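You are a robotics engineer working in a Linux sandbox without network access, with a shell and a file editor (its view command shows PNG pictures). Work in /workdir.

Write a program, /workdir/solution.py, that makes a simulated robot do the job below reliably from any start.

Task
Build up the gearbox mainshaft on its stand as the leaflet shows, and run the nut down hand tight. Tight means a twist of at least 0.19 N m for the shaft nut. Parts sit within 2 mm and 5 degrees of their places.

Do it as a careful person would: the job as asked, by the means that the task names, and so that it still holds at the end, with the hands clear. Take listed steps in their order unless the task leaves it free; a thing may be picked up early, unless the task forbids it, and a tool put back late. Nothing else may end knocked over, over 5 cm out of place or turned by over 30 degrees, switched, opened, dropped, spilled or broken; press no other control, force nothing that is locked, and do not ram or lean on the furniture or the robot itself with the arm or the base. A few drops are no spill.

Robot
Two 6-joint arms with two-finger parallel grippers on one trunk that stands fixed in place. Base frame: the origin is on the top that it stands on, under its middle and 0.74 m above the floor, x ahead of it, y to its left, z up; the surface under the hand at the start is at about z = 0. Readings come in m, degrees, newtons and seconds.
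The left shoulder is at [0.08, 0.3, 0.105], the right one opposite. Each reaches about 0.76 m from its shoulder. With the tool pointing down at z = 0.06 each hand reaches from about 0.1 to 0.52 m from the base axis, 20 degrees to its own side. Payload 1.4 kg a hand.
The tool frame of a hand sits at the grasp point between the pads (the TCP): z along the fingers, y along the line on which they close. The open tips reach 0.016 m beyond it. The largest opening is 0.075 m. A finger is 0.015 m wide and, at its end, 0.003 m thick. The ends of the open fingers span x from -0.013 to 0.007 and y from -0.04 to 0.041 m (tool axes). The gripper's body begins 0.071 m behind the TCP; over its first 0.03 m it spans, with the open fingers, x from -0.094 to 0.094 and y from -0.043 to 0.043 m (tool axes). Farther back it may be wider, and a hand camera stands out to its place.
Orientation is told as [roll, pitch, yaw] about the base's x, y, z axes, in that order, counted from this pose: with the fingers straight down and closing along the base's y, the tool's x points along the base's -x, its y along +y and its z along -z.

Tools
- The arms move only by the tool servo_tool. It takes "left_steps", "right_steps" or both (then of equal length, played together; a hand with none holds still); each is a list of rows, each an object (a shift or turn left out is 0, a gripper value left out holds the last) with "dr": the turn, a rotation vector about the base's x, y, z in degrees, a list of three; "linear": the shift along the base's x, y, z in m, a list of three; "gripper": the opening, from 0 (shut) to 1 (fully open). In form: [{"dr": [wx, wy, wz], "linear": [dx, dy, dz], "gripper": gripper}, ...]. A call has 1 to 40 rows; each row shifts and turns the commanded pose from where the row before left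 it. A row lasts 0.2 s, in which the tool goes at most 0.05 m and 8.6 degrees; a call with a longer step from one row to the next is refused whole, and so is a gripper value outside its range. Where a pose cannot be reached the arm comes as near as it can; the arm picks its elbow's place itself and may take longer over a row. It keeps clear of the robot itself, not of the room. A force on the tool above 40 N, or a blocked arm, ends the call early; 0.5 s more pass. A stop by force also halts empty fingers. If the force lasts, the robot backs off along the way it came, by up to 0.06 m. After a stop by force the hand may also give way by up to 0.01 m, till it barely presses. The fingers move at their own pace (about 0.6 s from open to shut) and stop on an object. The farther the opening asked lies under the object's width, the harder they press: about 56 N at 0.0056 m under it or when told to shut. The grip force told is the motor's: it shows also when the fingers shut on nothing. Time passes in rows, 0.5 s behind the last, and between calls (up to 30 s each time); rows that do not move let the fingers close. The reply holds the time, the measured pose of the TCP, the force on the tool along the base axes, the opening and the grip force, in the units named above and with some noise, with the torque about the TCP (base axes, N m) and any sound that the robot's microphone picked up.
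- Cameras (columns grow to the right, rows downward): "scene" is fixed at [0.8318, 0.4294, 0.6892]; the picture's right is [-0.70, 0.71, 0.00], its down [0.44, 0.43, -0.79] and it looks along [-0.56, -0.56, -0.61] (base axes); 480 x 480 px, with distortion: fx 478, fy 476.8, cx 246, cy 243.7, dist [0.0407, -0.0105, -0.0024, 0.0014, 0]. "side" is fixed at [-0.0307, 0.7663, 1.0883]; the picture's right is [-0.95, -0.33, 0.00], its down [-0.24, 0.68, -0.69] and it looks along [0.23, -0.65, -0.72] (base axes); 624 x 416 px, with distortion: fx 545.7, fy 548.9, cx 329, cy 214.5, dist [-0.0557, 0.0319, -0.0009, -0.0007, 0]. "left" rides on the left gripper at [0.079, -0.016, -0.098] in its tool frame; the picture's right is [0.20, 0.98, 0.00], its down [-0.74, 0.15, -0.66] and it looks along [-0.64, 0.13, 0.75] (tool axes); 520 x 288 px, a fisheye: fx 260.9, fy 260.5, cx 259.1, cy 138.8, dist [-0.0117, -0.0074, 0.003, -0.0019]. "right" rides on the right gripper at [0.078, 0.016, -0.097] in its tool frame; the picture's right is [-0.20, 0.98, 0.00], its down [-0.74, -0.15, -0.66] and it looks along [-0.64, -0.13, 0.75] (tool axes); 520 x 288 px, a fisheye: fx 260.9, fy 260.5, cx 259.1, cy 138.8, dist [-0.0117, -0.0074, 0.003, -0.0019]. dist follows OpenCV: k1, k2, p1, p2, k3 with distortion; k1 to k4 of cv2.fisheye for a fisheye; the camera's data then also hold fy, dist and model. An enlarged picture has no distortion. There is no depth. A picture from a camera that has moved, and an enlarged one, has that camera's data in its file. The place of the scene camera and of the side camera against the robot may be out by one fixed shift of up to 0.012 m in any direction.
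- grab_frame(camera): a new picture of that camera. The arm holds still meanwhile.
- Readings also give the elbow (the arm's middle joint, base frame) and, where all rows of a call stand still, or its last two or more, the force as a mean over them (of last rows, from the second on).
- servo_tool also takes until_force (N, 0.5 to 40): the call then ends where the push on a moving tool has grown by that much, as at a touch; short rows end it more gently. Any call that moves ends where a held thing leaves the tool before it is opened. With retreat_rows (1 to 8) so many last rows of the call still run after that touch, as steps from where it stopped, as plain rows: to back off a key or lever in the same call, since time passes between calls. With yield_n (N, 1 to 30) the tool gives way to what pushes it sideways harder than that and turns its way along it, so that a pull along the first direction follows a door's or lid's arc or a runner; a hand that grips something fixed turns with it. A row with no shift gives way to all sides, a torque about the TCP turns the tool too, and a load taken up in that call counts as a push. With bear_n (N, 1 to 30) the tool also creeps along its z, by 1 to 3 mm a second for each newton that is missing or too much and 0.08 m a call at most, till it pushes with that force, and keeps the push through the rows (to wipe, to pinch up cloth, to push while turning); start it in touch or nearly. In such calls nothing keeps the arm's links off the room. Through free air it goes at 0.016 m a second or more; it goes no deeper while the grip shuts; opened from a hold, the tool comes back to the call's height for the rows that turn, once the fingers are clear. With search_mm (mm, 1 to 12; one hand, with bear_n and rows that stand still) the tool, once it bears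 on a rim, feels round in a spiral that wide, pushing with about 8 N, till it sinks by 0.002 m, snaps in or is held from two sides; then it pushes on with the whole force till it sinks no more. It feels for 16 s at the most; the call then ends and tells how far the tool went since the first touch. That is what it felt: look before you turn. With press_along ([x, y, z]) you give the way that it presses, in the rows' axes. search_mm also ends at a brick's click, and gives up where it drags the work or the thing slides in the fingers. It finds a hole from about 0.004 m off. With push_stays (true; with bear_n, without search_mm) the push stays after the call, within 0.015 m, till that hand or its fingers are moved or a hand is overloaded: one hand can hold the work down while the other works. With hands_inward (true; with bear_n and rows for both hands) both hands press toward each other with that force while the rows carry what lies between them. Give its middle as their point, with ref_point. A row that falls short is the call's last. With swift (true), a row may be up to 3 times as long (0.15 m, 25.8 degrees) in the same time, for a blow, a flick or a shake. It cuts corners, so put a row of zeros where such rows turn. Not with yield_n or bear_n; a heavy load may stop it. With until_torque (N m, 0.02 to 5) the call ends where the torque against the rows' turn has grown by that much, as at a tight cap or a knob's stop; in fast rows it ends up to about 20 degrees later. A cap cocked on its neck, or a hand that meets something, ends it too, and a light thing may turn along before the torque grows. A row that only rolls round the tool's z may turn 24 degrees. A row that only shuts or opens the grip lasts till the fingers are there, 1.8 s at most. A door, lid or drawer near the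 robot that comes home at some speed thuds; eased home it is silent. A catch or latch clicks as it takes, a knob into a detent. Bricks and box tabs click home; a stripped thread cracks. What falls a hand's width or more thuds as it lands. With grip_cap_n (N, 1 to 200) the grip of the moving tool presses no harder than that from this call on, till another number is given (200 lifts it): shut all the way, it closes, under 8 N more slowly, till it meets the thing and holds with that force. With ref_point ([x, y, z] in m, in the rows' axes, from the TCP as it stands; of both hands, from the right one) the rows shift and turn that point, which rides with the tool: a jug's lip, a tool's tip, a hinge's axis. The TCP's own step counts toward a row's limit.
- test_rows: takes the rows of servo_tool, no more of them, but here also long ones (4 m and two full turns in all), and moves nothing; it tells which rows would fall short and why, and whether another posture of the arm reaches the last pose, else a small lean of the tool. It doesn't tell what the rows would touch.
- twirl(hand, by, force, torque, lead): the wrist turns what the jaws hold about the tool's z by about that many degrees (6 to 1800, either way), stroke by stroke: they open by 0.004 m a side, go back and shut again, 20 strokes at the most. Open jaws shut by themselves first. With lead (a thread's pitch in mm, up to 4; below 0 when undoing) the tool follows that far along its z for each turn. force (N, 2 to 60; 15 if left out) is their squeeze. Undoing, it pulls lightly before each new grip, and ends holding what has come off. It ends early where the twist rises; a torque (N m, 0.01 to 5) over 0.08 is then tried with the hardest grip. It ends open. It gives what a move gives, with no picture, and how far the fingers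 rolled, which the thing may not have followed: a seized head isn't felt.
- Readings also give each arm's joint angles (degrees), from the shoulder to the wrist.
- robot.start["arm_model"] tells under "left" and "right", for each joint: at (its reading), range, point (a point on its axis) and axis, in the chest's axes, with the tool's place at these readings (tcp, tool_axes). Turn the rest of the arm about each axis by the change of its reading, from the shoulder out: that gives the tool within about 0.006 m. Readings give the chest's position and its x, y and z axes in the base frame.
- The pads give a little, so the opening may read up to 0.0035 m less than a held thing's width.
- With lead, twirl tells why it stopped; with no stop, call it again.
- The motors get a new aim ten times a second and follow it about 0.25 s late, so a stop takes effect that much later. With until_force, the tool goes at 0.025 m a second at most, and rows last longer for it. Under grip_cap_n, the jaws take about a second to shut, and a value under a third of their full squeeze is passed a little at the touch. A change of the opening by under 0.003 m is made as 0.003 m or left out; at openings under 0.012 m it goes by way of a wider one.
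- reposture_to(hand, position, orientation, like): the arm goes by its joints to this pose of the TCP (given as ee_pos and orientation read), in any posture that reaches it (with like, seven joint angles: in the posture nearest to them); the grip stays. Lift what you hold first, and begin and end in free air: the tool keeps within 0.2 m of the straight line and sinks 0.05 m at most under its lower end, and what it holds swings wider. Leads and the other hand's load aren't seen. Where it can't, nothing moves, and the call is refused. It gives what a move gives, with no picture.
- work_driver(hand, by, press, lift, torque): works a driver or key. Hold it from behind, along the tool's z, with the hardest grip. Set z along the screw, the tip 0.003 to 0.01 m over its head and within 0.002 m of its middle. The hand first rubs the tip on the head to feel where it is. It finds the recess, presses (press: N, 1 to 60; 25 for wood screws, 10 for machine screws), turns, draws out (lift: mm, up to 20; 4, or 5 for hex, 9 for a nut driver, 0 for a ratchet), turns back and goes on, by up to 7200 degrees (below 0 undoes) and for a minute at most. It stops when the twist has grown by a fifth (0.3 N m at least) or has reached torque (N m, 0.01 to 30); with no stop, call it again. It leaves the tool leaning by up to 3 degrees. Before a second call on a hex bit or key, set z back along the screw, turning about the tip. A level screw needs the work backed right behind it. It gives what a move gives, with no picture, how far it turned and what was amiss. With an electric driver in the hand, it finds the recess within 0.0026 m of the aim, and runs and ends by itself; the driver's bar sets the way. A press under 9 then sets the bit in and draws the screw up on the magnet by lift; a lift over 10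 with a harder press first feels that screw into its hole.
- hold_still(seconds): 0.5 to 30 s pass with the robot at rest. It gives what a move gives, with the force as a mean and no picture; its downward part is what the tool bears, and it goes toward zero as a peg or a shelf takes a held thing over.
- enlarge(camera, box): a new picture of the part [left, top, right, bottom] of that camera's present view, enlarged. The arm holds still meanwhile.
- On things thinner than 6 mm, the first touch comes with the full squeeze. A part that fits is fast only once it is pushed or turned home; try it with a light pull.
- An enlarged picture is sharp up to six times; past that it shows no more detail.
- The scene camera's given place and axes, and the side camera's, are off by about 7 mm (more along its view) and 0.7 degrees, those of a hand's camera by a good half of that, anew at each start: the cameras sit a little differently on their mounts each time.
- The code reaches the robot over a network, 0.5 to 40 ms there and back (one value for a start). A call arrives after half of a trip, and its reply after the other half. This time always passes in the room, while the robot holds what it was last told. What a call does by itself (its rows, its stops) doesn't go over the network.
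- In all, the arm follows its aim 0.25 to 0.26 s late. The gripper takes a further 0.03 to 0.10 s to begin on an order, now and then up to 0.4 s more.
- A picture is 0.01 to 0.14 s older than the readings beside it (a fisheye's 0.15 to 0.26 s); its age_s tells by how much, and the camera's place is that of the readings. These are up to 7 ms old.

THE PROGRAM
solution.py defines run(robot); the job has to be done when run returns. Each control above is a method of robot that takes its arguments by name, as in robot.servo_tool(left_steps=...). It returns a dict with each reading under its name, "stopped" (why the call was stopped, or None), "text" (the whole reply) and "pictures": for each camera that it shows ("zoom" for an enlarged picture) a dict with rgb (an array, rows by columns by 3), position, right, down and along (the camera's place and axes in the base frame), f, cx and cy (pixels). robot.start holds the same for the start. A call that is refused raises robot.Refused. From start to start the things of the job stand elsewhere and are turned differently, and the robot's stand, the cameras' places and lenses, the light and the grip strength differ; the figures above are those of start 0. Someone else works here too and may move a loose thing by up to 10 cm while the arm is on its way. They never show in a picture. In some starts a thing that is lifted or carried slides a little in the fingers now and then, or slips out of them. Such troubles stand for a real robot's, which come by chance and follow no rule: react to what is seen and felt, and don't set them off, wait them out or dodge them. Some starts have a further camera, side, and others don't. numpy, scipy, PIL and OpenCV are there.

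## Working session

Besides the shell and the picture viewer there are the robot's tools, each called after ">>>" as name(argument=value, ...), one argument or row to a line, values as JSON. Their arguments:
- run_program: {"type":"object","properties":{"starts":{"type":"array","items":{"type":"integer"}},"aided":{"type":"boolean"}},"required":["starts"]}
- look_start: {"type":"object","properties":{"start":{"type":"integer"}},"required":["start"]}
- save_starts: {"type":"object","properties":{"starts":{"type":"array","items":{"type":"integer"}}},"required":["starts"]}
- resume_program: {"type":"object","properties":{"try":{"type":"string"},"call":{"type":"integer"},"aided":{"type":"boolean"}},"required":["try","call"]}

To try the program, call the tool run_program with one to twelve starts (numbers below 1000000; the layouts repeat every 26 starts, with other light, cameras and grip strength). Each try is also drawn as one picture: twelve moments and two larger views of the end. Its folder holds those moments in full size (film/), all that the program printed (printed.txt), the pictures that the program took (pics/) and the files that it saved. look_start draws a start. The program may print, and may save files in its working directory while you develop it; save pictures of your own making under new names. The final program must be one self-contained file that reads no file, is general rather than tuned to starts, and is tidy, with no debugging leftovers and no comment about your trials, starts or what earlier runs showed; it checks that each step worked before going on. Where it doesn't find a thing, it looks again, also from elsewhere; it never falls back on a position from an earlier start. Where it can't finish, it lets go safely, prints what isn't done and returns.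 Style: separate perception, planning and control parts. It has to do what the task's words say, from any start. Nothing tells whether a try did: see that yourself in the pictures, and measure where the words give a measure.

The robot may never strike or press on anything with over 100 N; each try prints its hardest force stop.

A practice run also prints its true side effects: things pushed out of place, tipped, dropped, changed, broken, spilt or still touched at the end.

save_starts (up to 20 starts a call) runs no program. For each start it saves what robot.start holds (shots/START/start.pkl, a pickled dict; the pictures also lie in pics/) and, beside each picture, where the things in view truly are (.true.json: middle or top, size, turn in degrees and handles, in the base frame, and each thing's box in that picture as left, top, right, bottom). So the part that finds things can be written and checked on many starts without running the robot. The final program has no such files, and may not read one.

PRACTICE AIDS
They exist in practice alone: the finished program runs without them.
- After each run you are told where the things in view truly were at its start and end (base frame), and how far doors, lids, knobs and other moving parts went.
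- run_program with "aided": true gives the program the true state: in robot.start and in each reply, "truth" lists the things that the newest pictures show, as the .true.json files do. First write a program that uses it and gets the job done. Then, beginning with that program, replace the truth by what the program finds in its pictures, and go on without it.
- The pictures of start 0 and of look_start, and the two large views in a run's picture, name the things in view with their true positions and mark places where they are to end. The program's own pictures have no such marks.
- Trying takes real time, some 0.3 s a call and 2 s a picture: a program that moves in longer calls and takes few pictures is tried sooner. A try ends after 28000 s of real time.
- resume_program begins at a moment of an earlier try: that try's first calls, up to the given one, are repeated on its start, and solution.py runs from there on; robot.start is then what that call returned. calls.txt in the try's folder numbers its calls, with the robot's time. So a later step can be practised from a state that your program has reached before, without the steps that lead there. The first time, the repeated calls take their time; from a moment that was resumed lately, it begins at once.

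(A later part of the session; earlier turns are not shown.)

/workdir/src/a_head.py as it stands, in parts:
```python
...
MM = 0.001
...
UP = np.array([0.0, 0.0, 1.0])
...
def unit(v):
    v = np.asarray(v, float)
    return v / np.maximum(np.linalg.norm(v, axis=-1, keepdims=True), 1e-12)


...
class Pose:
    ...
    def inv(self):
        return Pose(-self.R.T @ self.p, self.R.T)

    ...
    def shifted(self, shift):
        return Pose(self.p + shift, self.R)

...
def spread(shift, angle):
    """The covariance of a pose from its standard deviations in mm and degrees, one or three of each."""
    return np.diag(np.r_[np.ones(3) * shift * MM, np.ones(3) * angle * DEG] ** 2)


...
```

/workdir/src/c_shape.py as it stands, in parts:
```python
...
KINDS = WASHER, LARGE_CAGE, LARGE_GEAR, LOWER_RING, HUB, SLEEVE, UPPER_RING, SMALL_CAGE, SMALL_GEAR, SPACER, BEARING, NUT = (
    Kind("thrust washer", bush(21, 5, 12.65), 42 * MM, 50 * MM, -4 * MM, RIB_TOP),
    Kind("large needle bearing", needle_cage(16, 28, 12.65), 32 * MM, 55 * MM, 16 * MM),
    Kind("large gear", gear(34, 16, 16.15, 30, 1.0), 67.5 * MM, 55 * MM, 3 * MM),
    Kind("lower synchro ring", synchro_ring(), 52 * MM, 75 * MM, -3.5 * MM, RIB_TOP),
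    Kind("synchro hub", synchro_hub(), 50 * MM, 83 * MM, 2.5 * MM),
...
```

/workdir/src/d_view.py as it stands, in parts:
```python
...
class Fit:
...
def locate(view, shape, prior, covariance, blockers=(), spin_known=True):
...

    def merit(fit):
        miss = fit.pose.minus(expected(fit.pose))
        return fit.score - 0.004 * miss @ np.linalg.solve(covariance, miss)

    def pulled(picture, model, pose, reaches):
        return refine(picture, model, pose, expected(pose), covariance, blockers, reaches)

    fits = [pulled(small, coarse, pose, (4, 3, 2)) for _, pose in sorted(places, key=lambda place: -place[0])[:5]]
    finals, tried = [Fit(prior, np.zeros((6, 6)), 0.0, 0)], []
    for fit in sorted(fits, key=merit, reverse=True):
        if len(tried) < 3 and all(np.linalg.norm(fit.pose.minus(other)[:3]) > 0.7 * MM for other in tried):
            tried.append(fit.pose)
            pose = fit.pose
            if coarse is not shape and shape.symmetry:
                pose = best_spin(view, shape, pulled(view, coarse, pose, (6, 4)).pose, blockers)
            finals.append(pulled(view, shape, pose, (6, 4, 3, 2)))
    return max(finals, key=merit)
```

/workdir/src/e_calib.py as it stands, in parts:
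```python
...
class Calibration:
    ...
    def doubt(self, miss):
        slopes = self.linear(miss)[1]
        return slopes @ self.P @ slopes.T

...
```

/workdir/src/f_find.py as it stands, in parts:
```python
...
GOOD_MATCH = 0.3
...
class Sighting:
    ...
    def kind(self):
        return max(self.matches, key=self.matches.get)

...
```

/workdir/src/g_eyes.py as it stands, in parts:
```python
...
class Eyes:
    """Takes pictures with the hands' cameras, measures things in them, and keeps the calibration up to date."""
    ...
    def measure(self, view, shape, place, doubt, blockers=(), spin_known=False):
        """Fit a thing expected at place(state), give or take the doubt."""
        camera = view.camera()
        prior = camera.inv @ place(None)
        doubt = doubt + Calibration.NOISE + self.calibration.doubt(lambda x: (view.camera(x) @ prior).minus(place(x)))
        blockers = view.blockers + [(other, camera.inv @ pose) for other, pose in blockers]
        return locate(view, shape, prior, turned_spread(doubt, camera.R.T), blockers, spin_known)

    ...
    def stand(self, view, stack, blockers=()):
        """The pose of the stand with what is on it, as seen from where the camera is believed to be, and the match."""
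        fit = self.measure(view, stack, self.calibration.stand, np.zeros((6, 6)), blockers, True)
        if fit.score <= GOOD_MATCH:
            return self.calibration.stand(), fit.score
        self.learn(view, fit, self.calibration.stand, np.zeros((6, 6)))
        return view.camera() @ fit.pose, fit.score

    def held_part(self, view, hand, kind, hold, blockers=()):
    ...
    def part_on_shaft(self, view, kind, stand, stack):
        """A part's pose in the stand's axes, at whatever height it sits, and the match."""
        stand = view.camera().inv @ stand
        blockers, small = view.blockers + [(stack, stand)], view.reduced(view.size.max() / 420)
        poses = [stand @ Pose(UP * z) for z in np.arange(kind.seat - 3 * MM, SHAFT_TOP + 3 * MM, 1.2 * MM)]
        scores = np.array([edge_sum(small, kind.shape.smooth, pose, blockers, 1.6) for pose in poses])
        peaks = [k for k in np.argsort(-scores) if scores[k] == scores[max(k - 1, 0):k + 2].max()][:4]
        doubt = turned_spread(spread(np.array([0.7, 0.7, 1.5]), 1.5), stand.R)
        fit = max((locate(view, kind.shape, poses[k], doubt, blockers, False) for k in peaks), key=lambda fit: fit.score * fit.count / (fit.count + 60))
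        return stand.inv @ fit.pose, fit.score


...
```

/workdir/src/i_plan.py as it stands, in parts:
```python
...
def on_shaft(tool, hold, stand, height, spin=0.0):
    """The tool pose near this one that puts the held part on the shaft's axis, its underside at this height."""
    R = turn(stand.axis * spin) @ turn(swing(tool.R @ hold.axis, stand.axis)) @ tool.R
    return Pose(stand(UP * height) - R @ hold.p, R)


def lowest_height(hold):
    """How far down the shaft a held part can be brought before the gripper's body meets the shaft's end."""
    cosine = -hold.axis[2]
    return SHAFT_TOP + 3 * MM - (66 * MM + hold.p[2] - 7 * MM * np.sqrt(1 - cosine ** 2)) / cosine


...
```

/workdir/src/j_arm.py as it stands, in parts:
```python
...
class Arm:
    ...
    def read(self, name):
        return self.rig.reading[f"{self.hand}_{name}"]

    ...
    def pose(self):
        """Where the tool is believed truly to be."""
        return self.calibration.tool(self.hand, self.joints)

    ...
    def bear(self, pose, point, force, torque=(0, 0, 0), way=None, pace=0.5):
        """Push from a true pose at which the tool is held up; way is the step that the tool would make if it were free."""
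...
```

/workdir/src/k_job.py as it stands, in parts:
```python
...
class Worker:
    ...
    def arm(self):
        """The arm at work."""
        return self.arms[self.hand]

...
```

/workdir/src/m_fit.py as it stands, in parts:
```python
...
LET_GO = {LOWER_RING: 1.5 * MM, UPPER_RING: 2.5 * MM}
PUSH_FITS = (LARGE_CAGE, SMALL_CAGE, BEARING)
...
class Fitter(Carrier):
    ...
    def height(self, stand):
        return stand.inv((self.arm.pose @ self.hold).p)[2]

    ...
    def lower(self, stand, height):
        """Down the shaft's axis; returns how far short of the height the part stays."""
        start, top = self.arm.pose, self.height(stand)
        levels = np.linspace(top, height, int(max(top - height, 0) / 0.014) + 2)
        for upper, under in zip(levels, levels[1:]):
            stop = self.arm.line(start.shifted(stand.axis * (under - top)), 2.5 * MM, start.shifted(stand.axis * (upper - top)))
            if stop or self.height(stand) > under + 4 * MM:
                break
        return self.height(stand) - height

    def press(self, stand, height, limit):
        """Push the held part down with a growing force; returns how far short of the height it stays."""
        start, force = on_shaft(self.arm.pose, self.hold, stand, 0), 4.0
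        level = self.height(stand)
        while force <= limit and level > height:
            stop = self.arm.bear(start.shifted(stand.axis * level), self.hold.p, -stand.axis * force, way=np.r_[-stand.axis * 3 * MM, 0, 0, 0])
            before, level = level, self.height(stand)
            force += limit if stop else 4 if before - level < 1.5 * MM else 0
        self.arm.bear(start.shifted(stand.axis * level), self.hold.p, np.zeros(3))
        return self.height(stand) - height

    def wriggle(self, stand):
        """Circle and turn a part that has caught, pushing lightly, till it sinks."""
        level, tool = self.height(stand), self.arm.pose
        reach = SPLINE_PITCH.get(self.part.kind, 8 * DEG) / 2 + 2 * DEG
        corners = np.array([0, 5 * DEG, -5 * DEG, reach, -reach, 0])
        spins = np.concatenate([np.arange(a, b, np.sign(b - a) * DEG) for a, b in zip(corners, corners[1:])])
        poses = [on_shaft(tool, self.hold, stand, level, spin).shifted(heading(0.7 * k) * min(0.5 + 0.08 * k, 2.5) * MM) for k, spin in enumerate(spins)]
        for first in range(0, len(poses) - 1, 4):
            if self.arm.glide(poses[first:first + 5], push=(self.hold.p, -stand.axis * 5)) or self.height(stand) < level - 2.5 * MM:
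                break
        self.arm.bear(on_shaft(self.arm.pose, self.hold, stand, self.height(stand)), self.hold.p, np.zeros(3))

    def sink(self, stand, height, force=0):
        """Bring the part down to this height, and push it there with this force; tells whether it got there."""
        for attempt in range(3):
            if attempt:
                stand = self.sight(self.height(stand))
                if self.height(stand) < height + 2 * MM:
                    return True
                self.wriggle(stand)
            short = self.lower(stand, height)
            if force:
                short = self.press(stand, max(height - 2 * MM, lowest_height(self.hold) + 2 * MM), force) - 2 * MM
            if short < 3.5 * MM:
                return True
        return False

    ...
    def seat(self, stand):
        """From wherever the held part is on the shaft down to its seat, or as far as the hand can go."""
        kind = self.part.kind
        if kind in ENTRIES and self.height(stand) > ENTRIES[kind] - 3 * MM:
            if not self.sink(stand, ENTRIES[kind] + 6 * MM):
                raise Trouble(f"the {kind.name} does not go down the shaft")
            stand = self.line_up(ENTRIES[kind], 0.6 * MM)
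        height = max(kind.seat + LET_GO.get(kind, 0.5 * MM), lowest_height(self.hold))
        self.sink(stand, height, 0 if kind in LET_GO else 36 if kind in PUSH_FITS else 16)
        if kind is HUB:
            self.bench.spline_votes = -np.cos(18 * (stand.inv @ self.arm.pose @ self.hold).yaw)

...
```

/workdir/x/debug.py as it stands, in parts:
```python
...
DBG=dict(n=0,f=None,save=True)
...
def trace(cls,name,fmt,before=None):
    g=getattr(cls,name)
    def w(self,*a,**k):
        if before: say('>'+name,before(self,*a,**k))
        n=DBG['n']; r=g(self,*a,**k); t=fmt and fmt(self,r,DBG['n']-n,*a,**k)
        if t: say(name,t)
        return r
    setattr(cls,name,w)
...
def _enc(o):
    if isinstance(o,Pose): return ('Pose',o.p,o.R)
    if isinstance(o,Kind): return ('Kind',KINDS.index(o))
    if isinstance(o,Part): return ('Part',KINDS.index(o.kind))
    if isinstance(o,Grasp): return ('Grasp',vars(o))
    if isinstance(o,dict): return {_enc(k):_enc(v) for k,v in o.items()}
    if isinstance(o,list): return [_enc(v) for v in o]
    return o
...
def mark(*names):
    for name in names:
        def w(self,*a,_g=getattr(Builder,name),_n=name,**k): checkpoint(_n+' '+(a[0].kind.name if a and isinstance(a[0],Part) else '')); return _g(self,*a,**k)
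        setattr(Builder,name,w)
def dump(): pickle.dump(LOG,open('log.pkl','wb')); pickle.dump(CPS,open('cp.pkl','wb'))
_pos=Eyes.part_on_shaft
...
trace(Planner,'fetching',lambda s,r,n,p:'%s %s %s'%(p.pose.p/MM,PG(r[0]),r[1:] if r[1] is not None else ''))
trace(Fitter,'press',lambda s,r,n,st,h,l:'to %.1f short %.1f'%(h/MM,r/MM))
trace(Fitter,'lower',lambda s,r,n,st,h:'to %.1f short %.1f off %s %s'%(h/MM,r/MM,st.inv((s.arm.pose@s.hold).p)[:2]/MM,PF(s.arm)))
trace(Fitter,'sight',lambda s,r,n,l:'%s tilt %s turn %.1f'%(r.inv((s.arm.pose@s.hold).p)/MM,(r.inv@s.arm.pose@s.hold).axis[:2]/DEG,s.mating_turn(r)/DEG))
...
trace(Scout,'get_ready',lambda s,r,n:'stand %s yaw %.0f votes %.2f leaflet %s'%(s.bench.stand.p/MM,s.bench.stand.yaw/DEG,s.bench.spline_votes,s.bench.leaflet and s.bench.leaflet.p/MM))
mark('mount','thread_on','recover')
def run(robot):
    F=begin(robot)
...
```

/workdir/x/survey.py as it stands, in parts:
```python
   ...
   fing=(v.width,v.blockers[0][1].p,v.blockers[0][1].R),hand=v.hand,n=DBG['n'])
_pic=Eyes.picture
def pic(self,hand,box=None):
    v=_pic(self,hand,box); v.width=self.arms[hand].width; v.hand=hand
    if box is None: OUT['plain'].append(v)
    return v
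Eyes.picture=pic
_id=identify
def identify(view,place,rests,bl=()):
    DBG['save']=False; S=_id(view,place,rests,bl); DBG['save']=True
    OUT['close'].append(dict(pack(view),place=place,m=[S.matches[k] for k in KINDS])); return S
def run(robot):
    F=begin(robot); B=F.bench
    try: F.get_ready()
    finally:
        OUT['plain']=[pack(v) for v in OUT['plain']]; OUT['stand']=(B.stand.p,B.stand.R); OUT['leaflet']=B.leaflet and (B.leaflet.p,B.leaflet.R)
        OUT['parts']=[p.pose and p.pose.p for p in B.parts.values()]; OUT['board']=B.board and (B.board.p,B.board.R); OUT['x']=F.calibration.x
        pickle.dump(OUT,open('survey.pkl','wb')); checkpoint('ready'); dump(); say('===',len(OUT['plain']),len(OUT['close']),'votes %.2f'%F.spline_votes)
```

```bash
cd /workdir && python3 - <<'E'
def sub(p,a,b,n=1):
    s=open(p).read(); assert s.count(a)>=1,(p,a); open(p,'w').write(s.replace(a,b))
sub('src/d_view.py',"""    fits = [pulled(small, coarse, pose, (4, 3, 2)) for _, pose in sorted(places, key=lambda place: -place[0])[:5]]
""","""    starts = [prior] + [pose for _, pose in sorted(places, key=lambda place: -place[0])[:5]]
    fits = [pulled(small, coarse, pose, (4, 3, 2)) for pose in starts]
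""")
sub('src/g_eyes.py',"""        fit = self.measure(view, stack, self.calibration.stand, np.zeros((6, 6)), blockers, True)
        if fit.score <= GOOD_MATCH:
""","""        fit = self.measure(view, stack, self.calibration.stand, np.zeros((6, 6)), blockers, True)
        if fit.score < 1.5 * GOOD_MATCH:
            wider = self.measure(view, stack, self.calibration.stand, spread(4, 0.7), blockers, True)
            fit = wider if wider.score > fit.score + 0.03 else fit
        if fit.score <= GOOD_MATCH:
""")
sub('src/g_eyes.py',"""        return stand.inv @ fit.pose, fit.score
""","""        pose = stand.inv @ fit.pose
        ray = pose(UP * kind.height / 2) - stand.inv.p
        return pose.shifted(-ray * np.clip(pose.p[:2] @ unit(ray[:2]), -3 * MM, 3 * MM) / np.linalg.norm(ray[:2])), fit.score
""")
s=open('src/m_fit.py').read()
a=s.index("    def press(self"); b=s.index("    def wriggle(self")
s=s[:a]+'''    def press(self, stand, force):
        """Push the held part down with a force that grows to this one, till it sinks no more."""
        tool, level, push = on_shaft(self.arm.pose, self.hold, stand, 0), self.height(stand), min(8.0, force)
        for _ in range(25):
            stop = self.arm.bear(tool.shifted(stand.axis * level), self.hold.p, -stand.axis * push, way=np.r_[-stand.axis * 3 * MM, 0, 0, 0])
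            sunk, level = level - self.height(stand), self.height(stand)
            if stop or (push == force and sunk < MM):
                break
            push = min(push + 5 * (sunk < 3 * MM), force)
        for _ in range(1 + (force > 15)):
            self.arm.bear(tool.shifted(stand.axis * self.height(stand)), self.hold.p, np.zeros(3))

'''+s[b:]
open('src/m_fit.py','w').write(s)
sub('src/m_fit.py',"""            short = self.lower(stand, height)
            if force:
                short = self.press(stand, max(height - 2 * MM, lowest_height(self.hold) + 2 * MM), force) - 2 * MM
            if short < 3.5 * MM:
                return True
""","""            self.lower(stand, height)
            if force:
                self.press(stand, force)
            if self.height(stand) < height + 3.5 * MM:
                return True
""")
sub('src/m_fit.py',"""        height = max(kind.seat + LET_GO.get(kind, 0.5 * MM), lowest_height(self.hold))
        self.sink(stand, height, 0 if kind in LET_GO else 36 if kind in PUSH_FITS else 16)
""","""        lowest = lowest_height(self.hold)
        if kind in LET_GO or lowest > kind.seat + 6 * MM:
            self.sink(stand, max(kind.seat + LET_GO.get(kind, 0), lowest))
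        else:
            self.sink(stand, kind.seat + 0.5 * MM, 31 if kind in PUSH_FITS else 13)
""")
sub('src/m_fit.py',"""        \"\"\"Down the shaft's axis; returns how far short of the height the part stays.\"\"\"""","""        \"\"\"Down the shaft's axis, till the part is at this height or is held up.\"\"\"""")
sub('src/m_fit.py',"""                break
        return self.height(stand) - height

    def press""","""                break

    def press""")
sub('x/debug.py',"""trace(Fitter,'press',lambda s,r,n,st,h,l:'to %.1f short %.1f'%(h/MM,r/MM))""","""trace(Fitter,'press',lambda s,r,n,st,f:'%.0fN at %.1f seat %.1f'%(f,s.height(st)/MM,s.part.kind.seat/MM))""")
sub('x/debug.py',"""(h/MM,r/MM,st.inv""","""(h/MM,(s.height(st)-h)/MM,st.inv""")
sub('x/debug.py',"""mark('mount','thread_on','recover')
""","""OBS={}
_pic=Eyes.picture
def pic(self,hand,box=None):
    v=_pic(self,hand,box); F=DBG['f']; a=self.arms[hand]; v.num=DBG['n']
    OBS[v.num]=dict(hand=hand,zoom=box is not None,joints=a.joints,width=a.width,mount=_enc(self.mounts[hand]),x=self.calibration.x.copy(),P=self.calibration.P.copy(),
        fitted=sum(p.fitted for p in F.bench.parts.values()),part=_enc(F.part),hold=_enc(F.hold),w=np.r_[a.read('contact_force'),a.read('wrist_torque')],sense=a.sense.copy(),calls=[],learn=[])
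    return v
Eyes.picture=pic
def _arg(o):
    if isinstance(o,Shape): return next((('Shape',i) for i,k in enumerate(KINDS) if k.shape is o),('Stack',))
    if isinstance(o,(list,tuple)): return [_arg(v) for v in o]
    return _enc(o)
for _name in ('stand','held_part','loose_part','part_on_shaft'):
    def w(self,view,*a,_g=getattr(Eyes,_name),_n=_name):
        r=_g(self,view,*a); OBS[view.num]['calls'].append((_n,_arg(a),_arg(r))); return r
    setattr(Eyes,_name,w)
_learn=Eyes.learn
def learn(self,view,fit,place,doubt):
    OBS[view.num]['learn'].append(dict(pose=_enc(fit.pose),info=fit.information,score=fit.score,count=fit.count,stand=not doubt.any(),place=_enc(place(None)))); return _learn(self,view,fit,place,doubt)
Eyes.learn=learn
mark('mount','thread_on','recover')
""")
sub('x/debug.py',"""pickle.dump(CPS,open('cp.pkl','wb'))""","""pickle.dump(CPS,open('cp.pkl','wb')); pickle.dump(OBS,open('obs.pkl','wb'))""")
E
python3 build.py x/debug.py
```

```text
2437 lines
```

>>> run_program(
  starts=[0,1,2,4,5,6,7,8],
)

```text
start 0: the program ran to its end; ended at 573 s after 515 calls; force stops 1, the hardest at 61 N; side effects: none; picture: runs/025_start0/film.png
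truly, at the start (base frame, m): thrust washer middle [0.238, 0.092, 0.019], turned -89.0 degrees; large needle bearing middle [0.383, -0.3, 0.014], turned 83.0 degrees; large gear middle [0.467, 0.248, 0.014], turned 52.0 degrees; synchro ring middle [0.24, 0.007, 0.02], turned -89.0 degrees; synchro hub middle [0.148, -0.418, 0.008], turned 106.0 degrees; selector sleeve middle [0.389, 0.028, 0.012], turned 173.0 degrees; synchro ring middle [0.242, -0.078, 0.02], turned -89.0 degrees; small needle bearing middle [0.417, -0.136, 0.013], turned -39.0 degrees; small gear middle [0.402, -0.405, 0.013], turned -116.0 degrees; spacer middle [0.258, -0.319, 0.006], turned -91.0 degrees; ball bearing middle [0.167, -0.312, 0.007], turned 134.0 degrees; shaft nut middle [0.121, 0.077, 0.008], turned -107.0 degrees; leaflet middle [0.61, -0.203, 0.133], turned -100.0 degrees; parts board middle [0.24, 0.007, 0.008], turned -89.0 degrees
truly, at the end (base frame, m): thrust washer middle [0.3, -0.2, 0.053], turned -150.0 degrees; large needle bearing middle [0.3, -0.2, 0.069], turned 105.0 degrees; large gear middle [0.467, 0.248, 0.014], turned 52.0 degrees; synchro ring middle [0.24, 0.007, 0.02], turned -89.0 degrees; synchro hub middle [0.148, -0.418, 0.008], turned 106.0 degrees; selector sleeve middle [0.389, 0.028, 0.012], turned 173.0 degrees; synchro ring middle [0.242, -0.078, 0.02], turned -89.0 degrees; small needle bearing middle [0.417, -0.136, 0.013], turned -39.0 degrees; small gear middle [0.402, -0.405, 0.013], turned -116.0 degrees; spacer middle [0.258, -0.319, 0.006], turned -91.0 degrees; ball bearing middle [0.167, -0.312, 0.007], turned 134.0 degrees; shaft nut middle [0.121, 0.077, 0.008], turned -107.0 degrees
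e arm would meet the robot's body; short by 0.015 m and 3.0 degrees; no clear posture reaches the last pose from here; it does with the tool turne
  307s #306 MSG the right arm cannot go that way; trying again
  308s #308 SHORT right hand would fall short: row 1, 2, 3, 4, 5, 7, 8, 9, 10, 11 (row 1: the arm would meet the robot's body; short by 0.029 m and 6.0 degrees; no clear posture reaches the last pose from here)
  308s #308 MSG the right arm cannot go that way while recovering
  309s #310 SHORT right hand would fall short: row 1, 2, 3 (row 1: the arm would meet the robot's body; short by 0.031 m and 4.0 degrees; no clear posture reaches the last pose from here; it does with the tool turned b
  309s #310 MSG the right arm cannot go that way; trying again
  310s #312 SHORT right hand would fall short: row 1, 2, 3, 4, 5, 6, 7 (row 1: the arm would meet the robot's body; short by 0.019 m and 5.0 degrees; no clear posture reaches the last pose from here)
  310s #313 SHORT right hand would fall short: row 5, 6 (row 5: the arm would meet the robot's body; short by 0.005 m and 1.0 degrees; no clear posture reaches the last pose from here)
  310s #314 SHORT right hand would fall short: row 16 (row 16: joint 4 at its end (1 is at the shoulder); short by 0.008 m and 5.0 degrees; no clear posture reaches the last pose from here; it does with the tool turned
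  310s #315 SHORT right hand would fall short: row 8 (row 8: joint 4 at its end (1 is at the shoulder); short by 0.023 m and 7.0 degrees; another posture of the arm reaches the last pose)
  310s #316 SHORT right hand would fall short: row 14, 15, 16, 17, 18, 19 (row 14: the arm would meet the robot's body; short by 0.004 m and 5.0 degrees; no clear posture reaches the last pose from here; it does with t
  310s #317 SHORT right hand would fall short: row 7, 8 (row 7: joint 4 at its end (1 is at the shoulder); short by 0.007 m and 1.0 degrees; no clear posture reaches the last pose from here; it does with the tool turne
  310s #318 SHORT right hand would fall short: row 6, 7 (row 6: joint 4 at its end (1 is at the shoulder); short by 0.004 m and 0.0 degrees; no clear posture reaches the last pose from here; it does with the tool turne
  316s #320 STOP None 
  571s #513 MSG Stopped: the large needle bearing is not to be seen. Not fitted: large needle bearing, large gear, lower synchro ring, synchro hub, selector sleeve, upper synchro ring, small needle bearing, small gear, spacer, ball bearing, shaft nut.
cpu 85

start 1: the program ran to its end; ended at 1343 s after 1290 calls; force stops 0; side effects: none; picture: runs/025_start1/film.png
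truly, at the start (base frame, m): thrust washer middle [0.244, 0.272, 0.019], turned -114.0 degrees; large needle bearing middle [0.097, -0.115, 0.014], turned -39.0 degrees; large gear middle [0.13, -0.001, 0.014], turned 38.0 degrees; synchro ring middle [0.209, 0.195, 0.02], turned -114.0 degrees; synchro hub middle [0.354, -0.161, 0.008], turned 88.0 degrees; selector sleeve middle [0.382, 0.086, 0.012], turned 53.0 degrees; synchro ring middle [0.174, 0.118, 0.02], turned -114.0 degrees; small needle bearing middle [0.274, -0.137, 0.013], turned -97.0 degrees; small gear middle [0.277, -0.275, 0.013], turned -65.0 degrees; spacer middle [0.466, -0.265, 0.006], turned -123.0 degrees; ball bearing middle [0.164, -0.206, 0.007], turned 2.0 degrees; shaft nut middle [0.34, 0.256, 0.008], turned -38.0 degrees; parts board middle [0.209, 0.195, 0.008], turned -114.0 degrees; leaflet middle [0.552, 0.095, 0.133], turned -88.0 degrees
truly, at the end (base frame, m): thrust washer middle [0.3, 0.0, 0.053], turned 144.0 degrees; large needle bearing middle [0.3, 0.0, 0.069], turned -36.0 degrees; large gear middle [0.3, 0.0, 0.069], turned 15.0 degrees; synchro ring middle [0.3, 0.0, 0.079], turned -62.0 degrees; synchro hub middle [0.3, 0.0, 0.091], turned 90.0 degrees; selector sleeve middle [0.3, 0.0, 0.09], turned 10.0 degrees; synchro ring middle [0.3, 0.0, 0.103], turned -59.0 degrees; small needle bearing middle [0.3, 0.0, 0.112], turned -83.0 degrees; small gear middle [0.3, 0.0, 0.112], turned -1.0 degrees; spacer middle [0.3, 0.0, 0.131], turned -77.0 degrees; ball bearing middle [0.3, 0.0, 0.144], turned 90.0 degrees; shaft nut middle [0.3, 0.0, 0.16], turned -152.0 degrees; parts board middle [0.209, 0.195, 0.008], turned -114.0 degrees
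 1339s #1288 MSG The mainshaft is built up and its nut is tight.
cpu 79

start 2: the program ran to its end; ended at 360 s after 367 calls; force stops 1, the hardest at 61 N; side effects: none; picture: runs/025_start2/film.png
truly, at the start (base frame, m): thrust washer middle [0.122, 0.068, 0.019], turned -97.0 degrees; large needle bearing middle [0.348, -0.47, 0.014], turned -156.0 degrees; large gear middle [0.375, -0.033, 0.014], turned 146.0 degrees; synchro ring middle [0.112, -0.016, 0.02], turned -97.0 degrees; synchro hub middle [0.259, -0.316, 0.008], turned -33.0 degrees; selector sleeve middle [0.437, 0.174, 0.012], turned 149.0 degrees; synchro ring middle [0.101, -0.101, 0.02], turned -97.0 degrees; small needle bearing middle [0.33, -0.333, 0.013], turned -64.0 degrees; small gear middle [0.409, -0.379, 0.013], turned -57.0 degrees; spacer middle [0.129, -0.231, 0.006], turned 8.0 degrees; ball bearing middle [0.171, -0.553, 0.007], turned -146.0 degrees; shaft nut middle [0.221, 0.158, 0.008], turned -30.0 degrees; leaflet middle [0.608, -0.147, 0.133], turned -81.0 degrees; parts board middle [0.112, -0.016, 0.008], turned -97.0 degrees
truly, at the end (base frame, m): thrust washer middle [0.3, -0.2, 0.053], turned -164.0 degrees; large needle bearing middle [0.3, -0.2, 0.069], turned -103.0 degrees; large gear middle [0.375, -0.033, 0.014], turned 146.0 degrees; synchro ring middle [0.112, -0.016, 0.02], turned -97.0 degrees; synchro hub middle [0.259, -0.316, 0.008], turned -33.0 degrees; synchro ring middle [0.101, -0.101, 0.02], turned -97.0 degrees; small needle bearing middle [0.33, -0.333, 0.013], turned -64.0 degrees; small gear middle [0.409, -0.379, 0.013], turned -57.0 degrees; spacer middle [0.129, -0.231, 0.006], turned 8.0 degrees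; ball bearing middle [0.171, -0.553, 0.007], turned -146.0 degrees; shaft nut middle [0.221, 0.158, 0.008], turned -30.0 degrees
  224s #205 SHORT right hand would fall short: row 2 (row 2: the arm would meet the robot's body; short by 0.011 m and 2.0 degrees; no clear posture reaches the last pose from here; it does with the tool turned by [-14
  224s #205 MSG the right arm cannot go that way; trying again
  247s #234 SHORT right hand would fall short: row 1, 2 (row 1: the arm would meet the robot's body; short by 0.01 m and 2.0 degrees; no clear posture reaches the last pose from here; it does with the tool turned by [-
  247s #234 MSG the right arm cannot go that way; trying again
  267s #258 SHORT right hand would fall short: row 2 (row 2: the arm would meet the robot's body; short by 0.007 m and 1.0 degrees; no clear posture reaches the last pose from here; it does with the tool turned by [-14
  267s #258 MSG the right arm cannot go that way; trying again
  288s #284 SHORT right hand would fall short: row 2 (row 2: the arm would meet the robot's body; short by 0.01 m and 2.0 degrees; no clear posture reaches the last pose from here; it does with the tool turned by [-14.
  288s #284 MSG the right arm cannot go that way; trying again
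  289s #285 STOP stopped in row 1 (right hand): the force on the tool passed its limit at 61 N (the readings are from after the stop); the commanded pose is now the measured one 
  310s #308 SHORT right hand would fall short: row 8 (row 8: the arm would meet the robot's body; short by 0.004 m and 0.0 degrees; no clear posture reaches the last pose from here; it does with the tool turned by [-11
  310s #308 MSG the right arm cannot go that way; trying again
  329s #331 SHORT right hand would fall short: row 2 (row 2: the arm would meet the robot's body; short by 0.006 m and 1.0 degrees; no clear posture reaches the last pose from here; it does with the tool turned by [-14
  329s #331 MSG the right arm cannot go that way; trying again
  352s #361 SHORT right hand would fall short: row 2 (row 2: the arm would meet the robot's body; short by 0.01 m and 2.0 degrees; no clear posture reaches the last pose from here; it does with the tool turned by [-14.
  352s #361 MSG the right arm cannot go that way; trying again
  356s #365 MSG Stopped: the large needle bearing could not be fitted. Not fitted: large needle bearing, large gear, lower synchro ring, synchro hub, selector sleeve, upper synchro ring, small needle bearing, small gear, spacer, ball bearing, shaft nut.
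cpu 46

start 4: the program ran to its end; ended at 1301 s after 1320 calls; force stops 0; side effects: none; picture: runs/025_start4/film.png
truly, at the start (base frame, m): thrust washer middle [0.247, 0.209, 0.019], turned -103.0 degrees; large needle bearing middle [0.306, -0.423, 0.014], turned 39.0 degrees; large gear middle [0.093, 0.084, 0.014], turned 97.0 degrees; synchro ring middle [0.228, 0.126, 0.02], turned -103.0 degrees; synchro hub middle [0.229, -0.428, 0.008], turned -142.0 degrees; selector sleeve middle [0.376, 0.226, 0.012], turned -164.0 degrees; synchro ring middle [0.208, 0.043, 0.02], turned -103.0 degrees; small needle bearing middle [0.399, -0.401, 0.013], turned -5.0 degrees; small gear middle [0.307, -0.28, 0.013], turned -111.0 degrees; spacer middle [0.199, -0.099, 0.006], turned -64.0 degrees; ball bearing middle [0.421, -0.168, 0.007], turned -79.0 degrees; shaft nut middle [0.437, -0.065, 0.008], turned 152.0 degrees; parts board middle [0.228, 0.126, 0.008], turned -103.0 degrees; leaflet middle [0.586, -0.021, 0.133], turned -90.0 degrees
truly, at the end (base frame, m): thrust washer middle [0.3, -0.1, 0.053], turned -62.0 degrees; large needle bearing middle [0.3, -0.1, 0.069], turned 105.0 degrees; large gear middle [0.3, -0.1, 0.069], turned 43.0 degrees; synchro ring middle [0.3, -0.1, 0.079], turned -139.0 degrees; synchro hub middle [0.3, -0.1, 0.091], turned -30.0 degrees; selector sleeve middle [0.3, -0.1, 0.09], turned 150.0 degrees; synchro ring middle [0.3, -0.1, 0.103], turned -139.0 degrees; small needle bearing middle [0.3, -0.1, 0.112], turned 51.0 degrees; small gear middle [0.3, -0.1, 0.112], turned -66.0 degrees; spacer middle [0.3, -0.1, 0.131], turned -51.0 degrees; ball bearing middle [0.3, -0.1, 0.144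], turned -60.0 degrees; shaft nut middle [0.3, -0.1, 0.16], turned 59.0 degrees; parts board middle [0.228, 0.126, 0.008], turned -103.0 degrees
  427s #436 MSG the shaft is not seen from the hand; trying again
 1296s #1318 MSG The mainshaft is built up and its nut is tight.
cpu 81

start 5: the program ran to its end; ended at 667 s after 716 calls; force stops 2, the hardest at 83 N; side effects: none; picture: runs/025_start5/film.png
truly, at the start (base frame, m): thrust washer middle [0.119, 0.08, 0.019], turned -93.0 degrees; large needle bearing middle [0.281, -0.338, 0.014], turned -93.0 degrees; large gear middle [0.351, -0.029, 0.014], turned 39.0 degrees; synchro ring middle [0.115, -0.005, 0.02], turned -93.0 degrees; synchro hub middle [0.417, -0.499, 0.008], turned 137.0 degrees; selector sleeve middle [0.439, -0.208, 0.012], turned -158.0 degrees; synchro ring middle [0.11, -0.09, 0.02], turned -93.0 degrees; small needle bearing middle [0.158, -0.273, 0.013], turned -165.0 degrees; small gear middle [0.437, -0.382, 0.013], turned -84.0 degrees; spacer middle [0.409, -0.292, 0.006], turned 119.0 degrees; ball bearing middle [0.296, -0.605, 0.007], turned 113.0 degrees; shaft nut middle [0.426, 0.082, 0.008], turned -102.0 degrees; leaflet middle [0.607, -0.19, 0.133], turned -93.0 degrees; parts board middle [0.115, -0.005, 0.008], turned -93.0 degrees
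truly, at the end (base frame, m): thrust washer middle [0.3, -0.2, 0.053], turned -160.0 degrees; large needle bearing middle [0.3, -0.2, 0.08], turned -50.0 degrees; large gear middle [0.351, -0.029, 0.014], turned 39.0 degrees; synchro ring middle [0.115, -0.005, 0.02], turned -93.0 degrees; synchro hub middle [0.417, -0.499, 0.008], turned 137.0 degrees; selector sleeve middle [0.439, -0.208, 0.012], turned -158.0 degrees; synchro ring middle [0.11, -0.09, 0.02], turned -93.0 degrees; small needle bearing middle [0.158, -0.273, 0.013], turned -165.0 degrees; small gear middle [0.437, -0.382, 0.013], turned -84.0 degrees; spacer middle [0.409, -0.292, 0.006], turned 119.0 degrees; ball bearing middle [0.296, -0.605, 0.007], turned 113.0 degrees; shaft nut middle [0.426, 0.082, 0.008], turned -102.0 degrees; leaflet middle [0.607, -0.19, 0.133], turned -93.0 degrees
  202s #188 SHORT right hand would fall short: row 2 (row 2: the arm would meet the robot's body; short by 0.004 m and 1.0 degrees; no clear posture reaches the last pose from here; it does with the tool turned by [-14
  202s #188 MSG the right arm cannot go that way; trying again
  203s #189 STOP stopped in row 1 (right hand): the force on the tool passed its limit at 83 N (the readings are from after the stop); the commanded pose is now the measured one 
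  318s #325 MSG the large needle bearing is not seen on its seat; trying again
  353s #362 SHORT right hand would fall short: row 1 (row 1: the arm would meet the robot's body; short by 0.009 m and 2.0 degrees; no clear posture reaches the last pose from here; it does with the tool turned by [-14
  353s #362 MSG the right arm cannot go that way; trying again
  384s #397 SHORT right hand would fall short: row 2 (row 2: the arm would meet the robot's body; short by 0.006 m and 1.0 degrees; no clear posture reaches the last pose from here; it does with the tool turned by [-14
  384s #397 MSG the right arm cannot go that way; trying again
  501s #534 MSG the large needle bearing is not seen on its seat; trying again
  532s #565 SHORT right hand would fall short: row 1, 2 (row 1: the arm would meet the robot's body; short by 0.008 m and 2.0 degrees; no clear posture reaches the last pose from here; it does with the tool turned by [
  532s #565 MSG the right arm cannot go that way; trying again
  533s #566 STOP stopped in row 1 (right hand): the force on the tool passed its limit at 51 N (the readings are from after the stop); the commanded pose is now the measured one 
  651s #707 MSG the large needle bearing is not seen on its seat; trying again
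  662s #714 MSG Stopped: the large needle bearing could not be fitted. Not fitted: large needle bearing, large gear, lower synchro ring, synchro hub, selector sleeve, upper synchro ring, small needle bearing, small gear, spacer, ball bearing, shaft nut.
cpu 55

start 6: the program ran to its end; ended at 474 s after 463 calls; force stops 0; side effects: none; picture: runs/025_start6/film.png
truly, at the start (base frame, m): thrust washer middle [0.261, 0.243, 0.019], turned -114.0 degrees; large needle bearing middle [0.195, -0.529, 0.014], turned 66.0 degrees; large gear middle [0.151, -0.082, 0.014], turned 109.0 degrees; synchro ring middle [0.226, 0.166, 0.02], turned -114.0 degrees; synchro hub middle [0.37, -0.2, 0.008], turned 118.0 degrees; selector sleeve middle [0.416, 0.098, 0.012], turned -100.0 degrees; synchro ring middle [0.191, 0.088, 0.02], turned -114.0 degrees; small needle bearing middle [0.396, -0.039, 0.013], turned 79.0 degrees; small gear middle [0.336, -0.295, 0.013], turned -105.0 degrees; spacer middle [0.294, -0.209, 0.006], turned -31.0 degrees; ball bearing middle [0.43, -0.327, 0.007], turned 41.0 degrees; shaft nut middle [0.534, 0.283, 0.008], turned -50.0 degrees; parts board middle [0.226, 0.166, 0.008], turned -114.0 degrees; leaflet middle [0.6, -0.027, 0.133], turned -94.0 degrees
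truly, at the end (base frame, m): thrust washer middle [0.3, -0.1, 0.053], turned 139.0 degrees; large needle bearing middle [0.3, -0.1, 0.069], turned 174.0 degrees; large gear middle [0.301, -0.1, 0.069], turned 101.0 degrees; synchro ring middle [0.301, -0.1, 0.079], turned -147.0 degrees; synchro hub middle [0.37, -0.2, 0.008], turned 118.0 degrees; selector sleeve middle [0.416, 0.098, 0.012], turned -100.0 degrees; synchro ring middle [0.191, 0.088, 0.02], turned -114.0 degrees; small needle bearing middle [0.396, -0.039, 0.013], turned 79.0 degrees; small gear middle [0.336, -0.295, 0.013], turned -105.0 degrees; spacer middle [0.294, -0.209, 0.006], turned -31.0 degrees; ball bearing middle [0.43, -0.327, 0.007], turned 41.0 degrees; shaft nut middle [0.534, 0.283, 0.008], turned -50.0 degrees; parts board middle [0.226, 0.166, 0.008], turned -114.0 degrees
  373s #369 MSG the shaft is not seen from the hand; trying again
  392s #386 MSG the shaft is not seen from the hand; trying again
  408s #401 MSG the fingers did not close on the lower synchro ring; trying again
  422s #415 MSG the shaft is not seen from the hand; trying again
  438s #431 MSG the shaft is not seen from the hand; trying again
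  453s #446 MSG the shaft is not seen from the hand; trying again
  465s #457 MSG the fingers did not close on the lower synchro ring; trying again
  469s #461 MSG Stopped: the lower synchro ring could not be fitted. Not fitted: lower synchro ring, synchro hub, selector sleeve, upper synchro ring, small needle bearing, small gear, spacer, ball bearing, shaft nut.
cpu 65

start 7: the program ran to its end; ended at 1417 s after 1375 calls; force stops 1, the hardest at 40 N; side effects: none; picture: runs/025_start7/film.png
truly, at the start (base frame, m): thrust washer middle [0.233, 0.128, 0.019], turned -119.0 degrees; large needle bearing middle [0.391, -0.244, 0.014], turned -27.0 degrees; large gear middle [0.407, -0.009, 0.014], turned -42.0 degrees; synchro ring middle [0.192, 0.053, 0.02], turned -119.0 degrees; synchro hub middle [0.423, -0.131, 0.008], turned 164.0 degrees; selector sleeve middle [0.421, 0.215, 0.012], turned -155.0 degrees; synchro ring middle [0.152, -0.022, 0.02], turned -119.0 degrees; small needle bearing middle [0.379, -0.433, 0.013], turned -137.0 degrees; small gear middle [0.258, -0.255, 0.013], turned -106.0 degrees; spacer middle [0.101, -0.182, 0.006], turned 97.0 degrees; ball bearing middle [0.25, -0.344, 0.007], turned 65.0 degrees; shaft nut middle [0.421, 0.074, 0.008], turned -92.0 degrees; leaflet middle [0.575, -0.059, 0.133], turned -91.0 degrees; parts board middle [0.192, 0.053, 0.008], turned -119.0 degrees
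truly, at the end (base frame, m): thrust washer middle [0.3, -0.1, 0.053], turned -136.0 degrees; large needle bearing middle [0.3, -0.1, 0.069], turned 4.0 degrees; large gear middle [0.3, -0.1, 0.069], turned -20.0 degrees; synchro ring middle [0.3, -0.1, 0.079], turned -129.0 degrees; synchro hub middle [0.3, -0.1, 0.091], turned 150.0 degrees; selector sleeve middle [0.3, -0.1, 0.09], turned 150.0 degrees; synchro ring middle [0.3, -0.1, 0.103], turned -141.0 degrees; small needle bearing middle [0.3, -0.1, 0.112], turned -74.0 degrees; small gear middle [0.3, -0.1, 0.112], turned -49.0 degrees; spacer middle [0.3, -0.1, 0.131], turned 114.0 degrees; ball bearing middle [0.3, -0.1, 0.144], turned 148.0 degrees; shaft nut middle [0.3, -0.1, 0.16], turned -122.0 degrees
  334s #327 MSG the shaft is not seen from the hand; trying again
  350s #343 MSG the fingers did not close on the lower synchro ring; trying again
  362s #354 MSG the fingers did not close on the lower synchro ring; trying again
  379s #371 STOP stopped in row 3 (right hand): the force on the tool passed its limit at 40 N (the readings are from after the stop); the commanded pose is now the measured one 
  677s #695 SHORT left hand would fall short: row 7, 8 (row 7: the arm would meet the robot's body; short by 0.005 m and 0.0 degrees; no clear posture reaches the last pose from here; it does with the tool turned by [5
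  677s #695 MSG the left arm cannot go that way; trying again
  686s #707 SHORT left hand would fall short: row 5 (row 5: the arm would meet the robot's body; short by 0.003 m and 0.0 degrees; no clear posture reaches the last pose from here; it does with the tool turned by [-12.
  686s #707 MSG the left arm cannot go that way; trying again
  697s #720 SHORT left hand would fall short: row 6 (row 6: the arm would meet the robot's body; short by 0.003 m and 0.0 degrees; no clear posture reaches the last pose from here; it does with the tool turned by [-13.
  697s #720 MSG the left arm cannot go that way; trying again
  704s #729 SHORT left hand would fall short: row 8 (row 8: the arm would meet the robot's body; short by 0.006 m and 0.0 degrees; no clear posture reaches the last pose from here; it does with the tool turned by [4.0,
  704s #729 MSG the left arm cannot go that way; trying again
  724s #743 STOP None 
  724s #743 MSG the right hand was stopped (out of reach); trying again
 1412s #1373 MSG The mainshaft is built up and its nut is tight.
cpu 96

start 8: the program ran to its end; ended at 255 s after 222 calls; force stops 0; side effects: none; picture: runs/025_start8/film.png
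truly, at the start (base frame, m): thrust washer middle [0.259, 0.209, 0.019], turned -69.0 degrees; large needle bearing middle [0.133, -0.353, 0.014], turned 138.0 degrees; large gear middle [0.424, 0.188, 0.014], turned 165.0 degrees; synchro ring middle [0.289, 0.13, 0.02], turned -69.0 degrees; synchro hub middle [0.333, -0.221, 0.008], turned -124.0 degrees; selector sleeve middle [0.429, -0.005, 0.012], turned -112.0 degrees; synchro ring middle [0.319, 0.05, 0.02], turned -69.0 degrees; small needle bearing middle [0.118, -0.152, 0.013], turned 36.0 degrees; small gear middle [0.344, -0.343, 0.013], turned -115.0 degrees; spacer middle [0.241, -0.279, 0.006], turned 78.0 degrees; ball bearing middle [0.44, -0.448, 0.007], turned 46.0 degrees; shaft nut middle [0.18, 0.329, 0.008], turned 20.0 degrees; parts board middle [0.289, 0.13, 0.008], turned -69.0 degrees; leaflet middle [0.618, -0.104, 0.133], turned -100.0 degrees
truly, at the end (base frame, m): thrust washer middle [0.3, -0.1, 0.053], turned -67.0 degrees; large needle bearing middle [0.133, -0.353, 0.014], turned 138.0 degrees; large gear middle [0.424, 0.188, 0.014], turned 165.0 degrees; synchro ring middle [0.289, 0.13, 0.02], turned -69.0 degrees; synchro hub middle [0.333, -0.221, 0.008], turned -124.0 degrees; selector sleeve middle [0.429, -0.005, 0.012], turned -112.0 degrees; synchro ring middle [0.319, 0.05, 0.02], turned -69.0 degrees; small needle bearing middle [0.118, -0.152, 0.013], turned 36.0 degrees; small gear middle [0.344, -0.343, 0.013], turned -115.0 degrees; spacer middle [0.241, -0.279, 0.006], turned 78.0 degrees; ball bearing middle [0.44, -0.448, 0.007], turned 46.0 degrees; shaft nut middle [0.18, 0.329, 0.008], turned 20.0 degrees; parts board middle [0.289, 0.13, 0.008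], turned -69.0 degrees
  229s #195 STOP None 
  229s #195 MSG the right hand was stopped (out of reach); trying again
  236s #204 SHORT right hand would fall short: row 6, 7 (row 6: the arm would meet the robot's body; short by 0.006 m and 0.0 degrees; no clear posture reaches the last pose from here; it does with the tool turned by [
  236s #204 MSG the right arm cannot go that way; trying again
  239s #207 SHORT right hand would fall short: row 1 (row 1: the arm would meet the robot's body; short by 0.006 m and 2.0 degrees; no clear posture reaches the last pose from here)
  239s #207 MSG the right arm cannot go that way; trying again
  242s #210 SHORT right hand would fall short: row 1 (row 1: the arm would meet the robot's body; short by 0.006 m and 2.0 degrees; no clear posture reaches the last pose from here)
  242s #210 MSG the right arm cannot go that way; trying again
  245s #213 SHORT right hand would fall short: row 1 (row 1: the arm would meet the robot's body; short by 0.006 m and 2.0 degrees; no clear posture reaches the last pose from here)
  245s #213 MSG the right arm cannot go that way; trying again
  248s #216 SHORT right hand would fall short: row 1 (row 1: the arm would meet the robot's body; short by 0.006 m and 2.0 degrees; no clear posture reaches the last pose from here)
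  248s #216 MSG the right arm cannot go that way; trying again
  251s #219 SHORT right hand would fall short: row 1 (row 1: the arm would meet the robot's body; short by 0.006 m and 2.0 degrees; no clear posture reaches the last pose from here)
  251s #219 MSG the right arm cannot go that way; trying again
  252s #220 MSG Stopped: the large needle bearing could not be fitted. Not fitted: large needle bearing, large gear, lower synchro ring, synchro hub, selector sleeve, upper synchro ring, small needle bearing, small gear, spacer, ball bearing, shaft nut.
cpu 49
```

```bash
cd /workdir && cat x/self.py; grep -n "SHORT\|STOP" -B6 runs/025_start2/trace.txt | sed -n 1,14p | cut -c1-330; echo; grep -n "STOP" -B12 -A3 runs/025_start8/trace.txt | cut -c1-250; grep -n "SHORT" -B5 runs/025_start7/trace.txt | sed -n 1,8p | cut -c1-330;  grep -n "STOP None" -B5 runs/025_start7/trace.txt | cut -c1-230
```

```text
import pickle,re
def run(robot):
    F=Fitter(robot); F.calibration.guess_stand(Pose((.3,0,0))); rng=np.random.default_rng(int(robot.start['left_ee_pos'][0]*1e4)); out=[]
    for h in HANDS: F.park(h)
    for k in range(700):
        h=HANDS[k%2]; arm=F.arms[h]; s=MIRROR[h][1]
        while 1:
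            near=k%5<4
            az=rng.uniform(-1.3,1.9)*s if near else rng.uniform(.9,2)*s; r=rng.uniform(.07,.25) if near else rng.uniform(.15,.45)
            P=Pose(arm_base(h)+heading(az)*r+UP*rng.uniform(.02,.14),attitude(az+rng.uniform(-1.7,1.7),rng.uniform(0,.7)))
            q=inverse(h,P)
            if joint_room(q)>3*DEG: break
        mid=inverse(h,Pose(arm_base(h)+heading(az if near else az*.5)*.3+UP*.15,attitude(az if near else az*.5,.4)))
        qs=np.vstack([np.linspace(arm.aim,mid,9)[1:],np.linspace(mid,q,31)[1:]]); last=arm.command; rows=[]
        for x in qs:
            T=forward(h,x); d=T.minus(last); last=T; rows.append({'linear':d[:3].tolist(),'dr':(d[3:]/DEG).tolist()})
        t=robot.test_rows(**{h+'_steps':rows})['text']; out.append((h,qs,t))
    pickle.dump(out,open('self.pkl','wb'))
70-  218s #194 bear 13N [-2.7 -1.  -3.1] mm [-0.2  0.2 -0. ] deg F[-1.5  0.5 15.8] T[-0.01, 0.03, -0.04] w30.8
71-  219s #196 bear 13N [-2.8 -1.1 -3.8] mm [-0.2  0.2 -0. ] deg F[-1.  -0.5 16.7] T[-0.05, 0.02, -0.02] w30.8
72-  220s #198 bear 13N [-2.6 -1.1 -2.3] mm [-0.1  0.1 -0.1] deg F[-1.1  1.1 16.9] T[-0.04, 0.09, 0.0] w30.8
73-  221s #200 bear 18N [-4.6 -1.9 -5.5] mm [-0.4  0.4 -0. ] deg F[-0.8  0.3 19.2] T[-0.03, 0.07, 0.01] w30.8
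74-  223s #202 bear 18N [-4.7 -1.8 -5.9] mm [-0.3  0.3 -0. ] deg F[-1.  -0.2 18.9] T[0.06, 0.02, 0.05] w30.8
75-  224s #204 bear 18N [-5.3 -2.  -1.9] mm [-0.3  0.4 -0. ] deg F[-2.2 -0.9 24.2] T[0.01, 0.11, 0.01] w30.8
76:  224s #205 SHORT right hand would fall short: row 2 (row 2: the arm would meet the robot's body; short by 0.011 m and 2.0 degrees; no clear posture reaches the last pose from here; it does with the tool turned by [-14
--
89-  240s #223 sight [ 1.7  0.6 54.4] tilt [1.1 0.5] turn 0.0
90-  242s #225 lower to 55.5 short -0.7 off [1.7 0.8] F[ 3.1  1.7 -5.5] T[-0.06, 0.0, -0.04] w30.8
91-  243s #227 bear 8N [ 1.6  0.5 -1.8] mm [ 0.3 -0.6 -0. ] deg F[-1.1 -0.9 13.8] T[-0.04, 0.04, -0.04] w30.8
92-  244s #229 bear 13N [ 1.   0.3 -1.5] mm [ 0.2 -0.3 -0. ] deg F[-0.6 -0.4 17.2] T[-0.07, 0.12, 0.0] w30.8
93-  246s #231 bear 18N [-2.8 -1.  -4.2] mm [-0.1  0.3  0. ] deg F[-0.7 -0.7 22.2] T[0.02, 0.09, 0.06] w30.8
94-  247s #233 bear 18N [-2.3 -0.8 -0.6] mm [-0.1  0.2  0.1] deg F[-0.9 -1.5 25.2] T[-0.08, 0.04, 0.02] w30.8

51-  198s #164 sight [  0.9  -1.6 101.2] tilt [ 0.2 -0.6] turn 0.0
52-  201s #168 settle True n=4 [ 0.  -0.1 -0.5] mm [ 0.4 -0.   0.1] deg
53-  206s #174 lower to 72.4 short 3.4 off [-0.9  0.8] F[ 0.1 -1.4  1.2] T[0.07, 0.06, 0.02] w40.6
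54-  207s #175 grip 58.0 F[-0.2  0.2  1.6] T[0.05, 0.02, 0.01] w57.7
55-  210s #178 stand 0.59 n=365 surprise [-0.2  2.  -1.2] mm [-0.1  0.1  0. ] deg
56-  210s #178 see_fitted thrust washer 0.71 dz 0.4 xy [0.2 0.1] tilt 0.5 yaw 0.1
57-  210s #178 >mount =========== large needle bearing
58-  210s #178 fetching [ 135.7 -359.2    0. ] right facing=-88.0 lean=-15.0 cost=6.1 (array([ 0.2, -0.1,  0. ]), np.float64(2.503412119389555))
59-  218s #181 grip 47.1 F[0.6 0.3 0.5] T[0.08, 0.02, 0.02] w47.0
60-  220s #185 loose_part large needle bearing 0.58 [ 133.3 -360.     0.8] off [-2.5 -0.8  0.8] tilt 0.1
61-  223s #188 loose_part large needle bearing 0.54 [ 132.8 -361.6    0.2] off [-0.5 -1.6  0.2] tilt 0.1
62-  224s #189 settle True n=1 [0.5 0.6 0. ] mm [-0.   0.2 -0.4] deg
63:  229s #195 STOP None 
64-  229s #195 MSG the right hand was stopped (out of reach); trying again
65-  229s #195 >recover large needle bearing
66-  230s #196 grip 75.0 F[ 7.1 -2.2  9.1] T[-0.13, 0.7, 0.25] w73.9
322-  664s #687 see_fitted small gear 0.64 dz -0.4 xy [-0.1  0.2] tilt 0.1 yaw 2.6
323-  664s #687 >mount =========== spacer
324-  664s #687 fetching [ 103.1 -187.     0. ] left facing=-94.9 lean=30.0 cost=2.0 
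325-  670s #690 grip 52.0 F[0.1 0.9 0.7] T[-0.04, -0.06, -0.04] w52.0
326-  677s #694 loose_part spacer 0.70 [ 100.5 -182.5    0.1] off [-2.6  4.5  0.1] tilt 0.1
327:  677s #695 SHORT left hand would fall short: row 7, 8 (row 7: the arm would meet the robot's body; short by 0.005 m and 0.0 degrees; no clear posture reaches the last pose from here; it does with the tool turned by [5
--
331-  678s #696 fetching [ 100.5 -182.5    0. ] left facing=-125.2 lean=30.0 cost=2.2 
355-  706s #730 grip 75.0 F[ 1.5 -4.2  0.5] T[0.02, 0.06, -0.04] w75.2
356-  706s #730 fetching [ 100.7 -182.3    0. ] right facing=30.9 lean=15.0 cost=3.1 
357-  714s #733 grip 52.0 F[ 0.6  0.7 -1.1] T[0.01, -0.06, 0.03] w52.4
358-  718s #737 loose_part spacer 0.75 [  99.3 -182.8    0.7] off [-1.4 -0.5  0.7] tilt 0.2
359-  721s #740 loose_part spacer 0.73 [  99.7 -182.1    0.4] off [0.4 0.8 0.4] tilt 0.2
360:  724s #743 STOP None 
```

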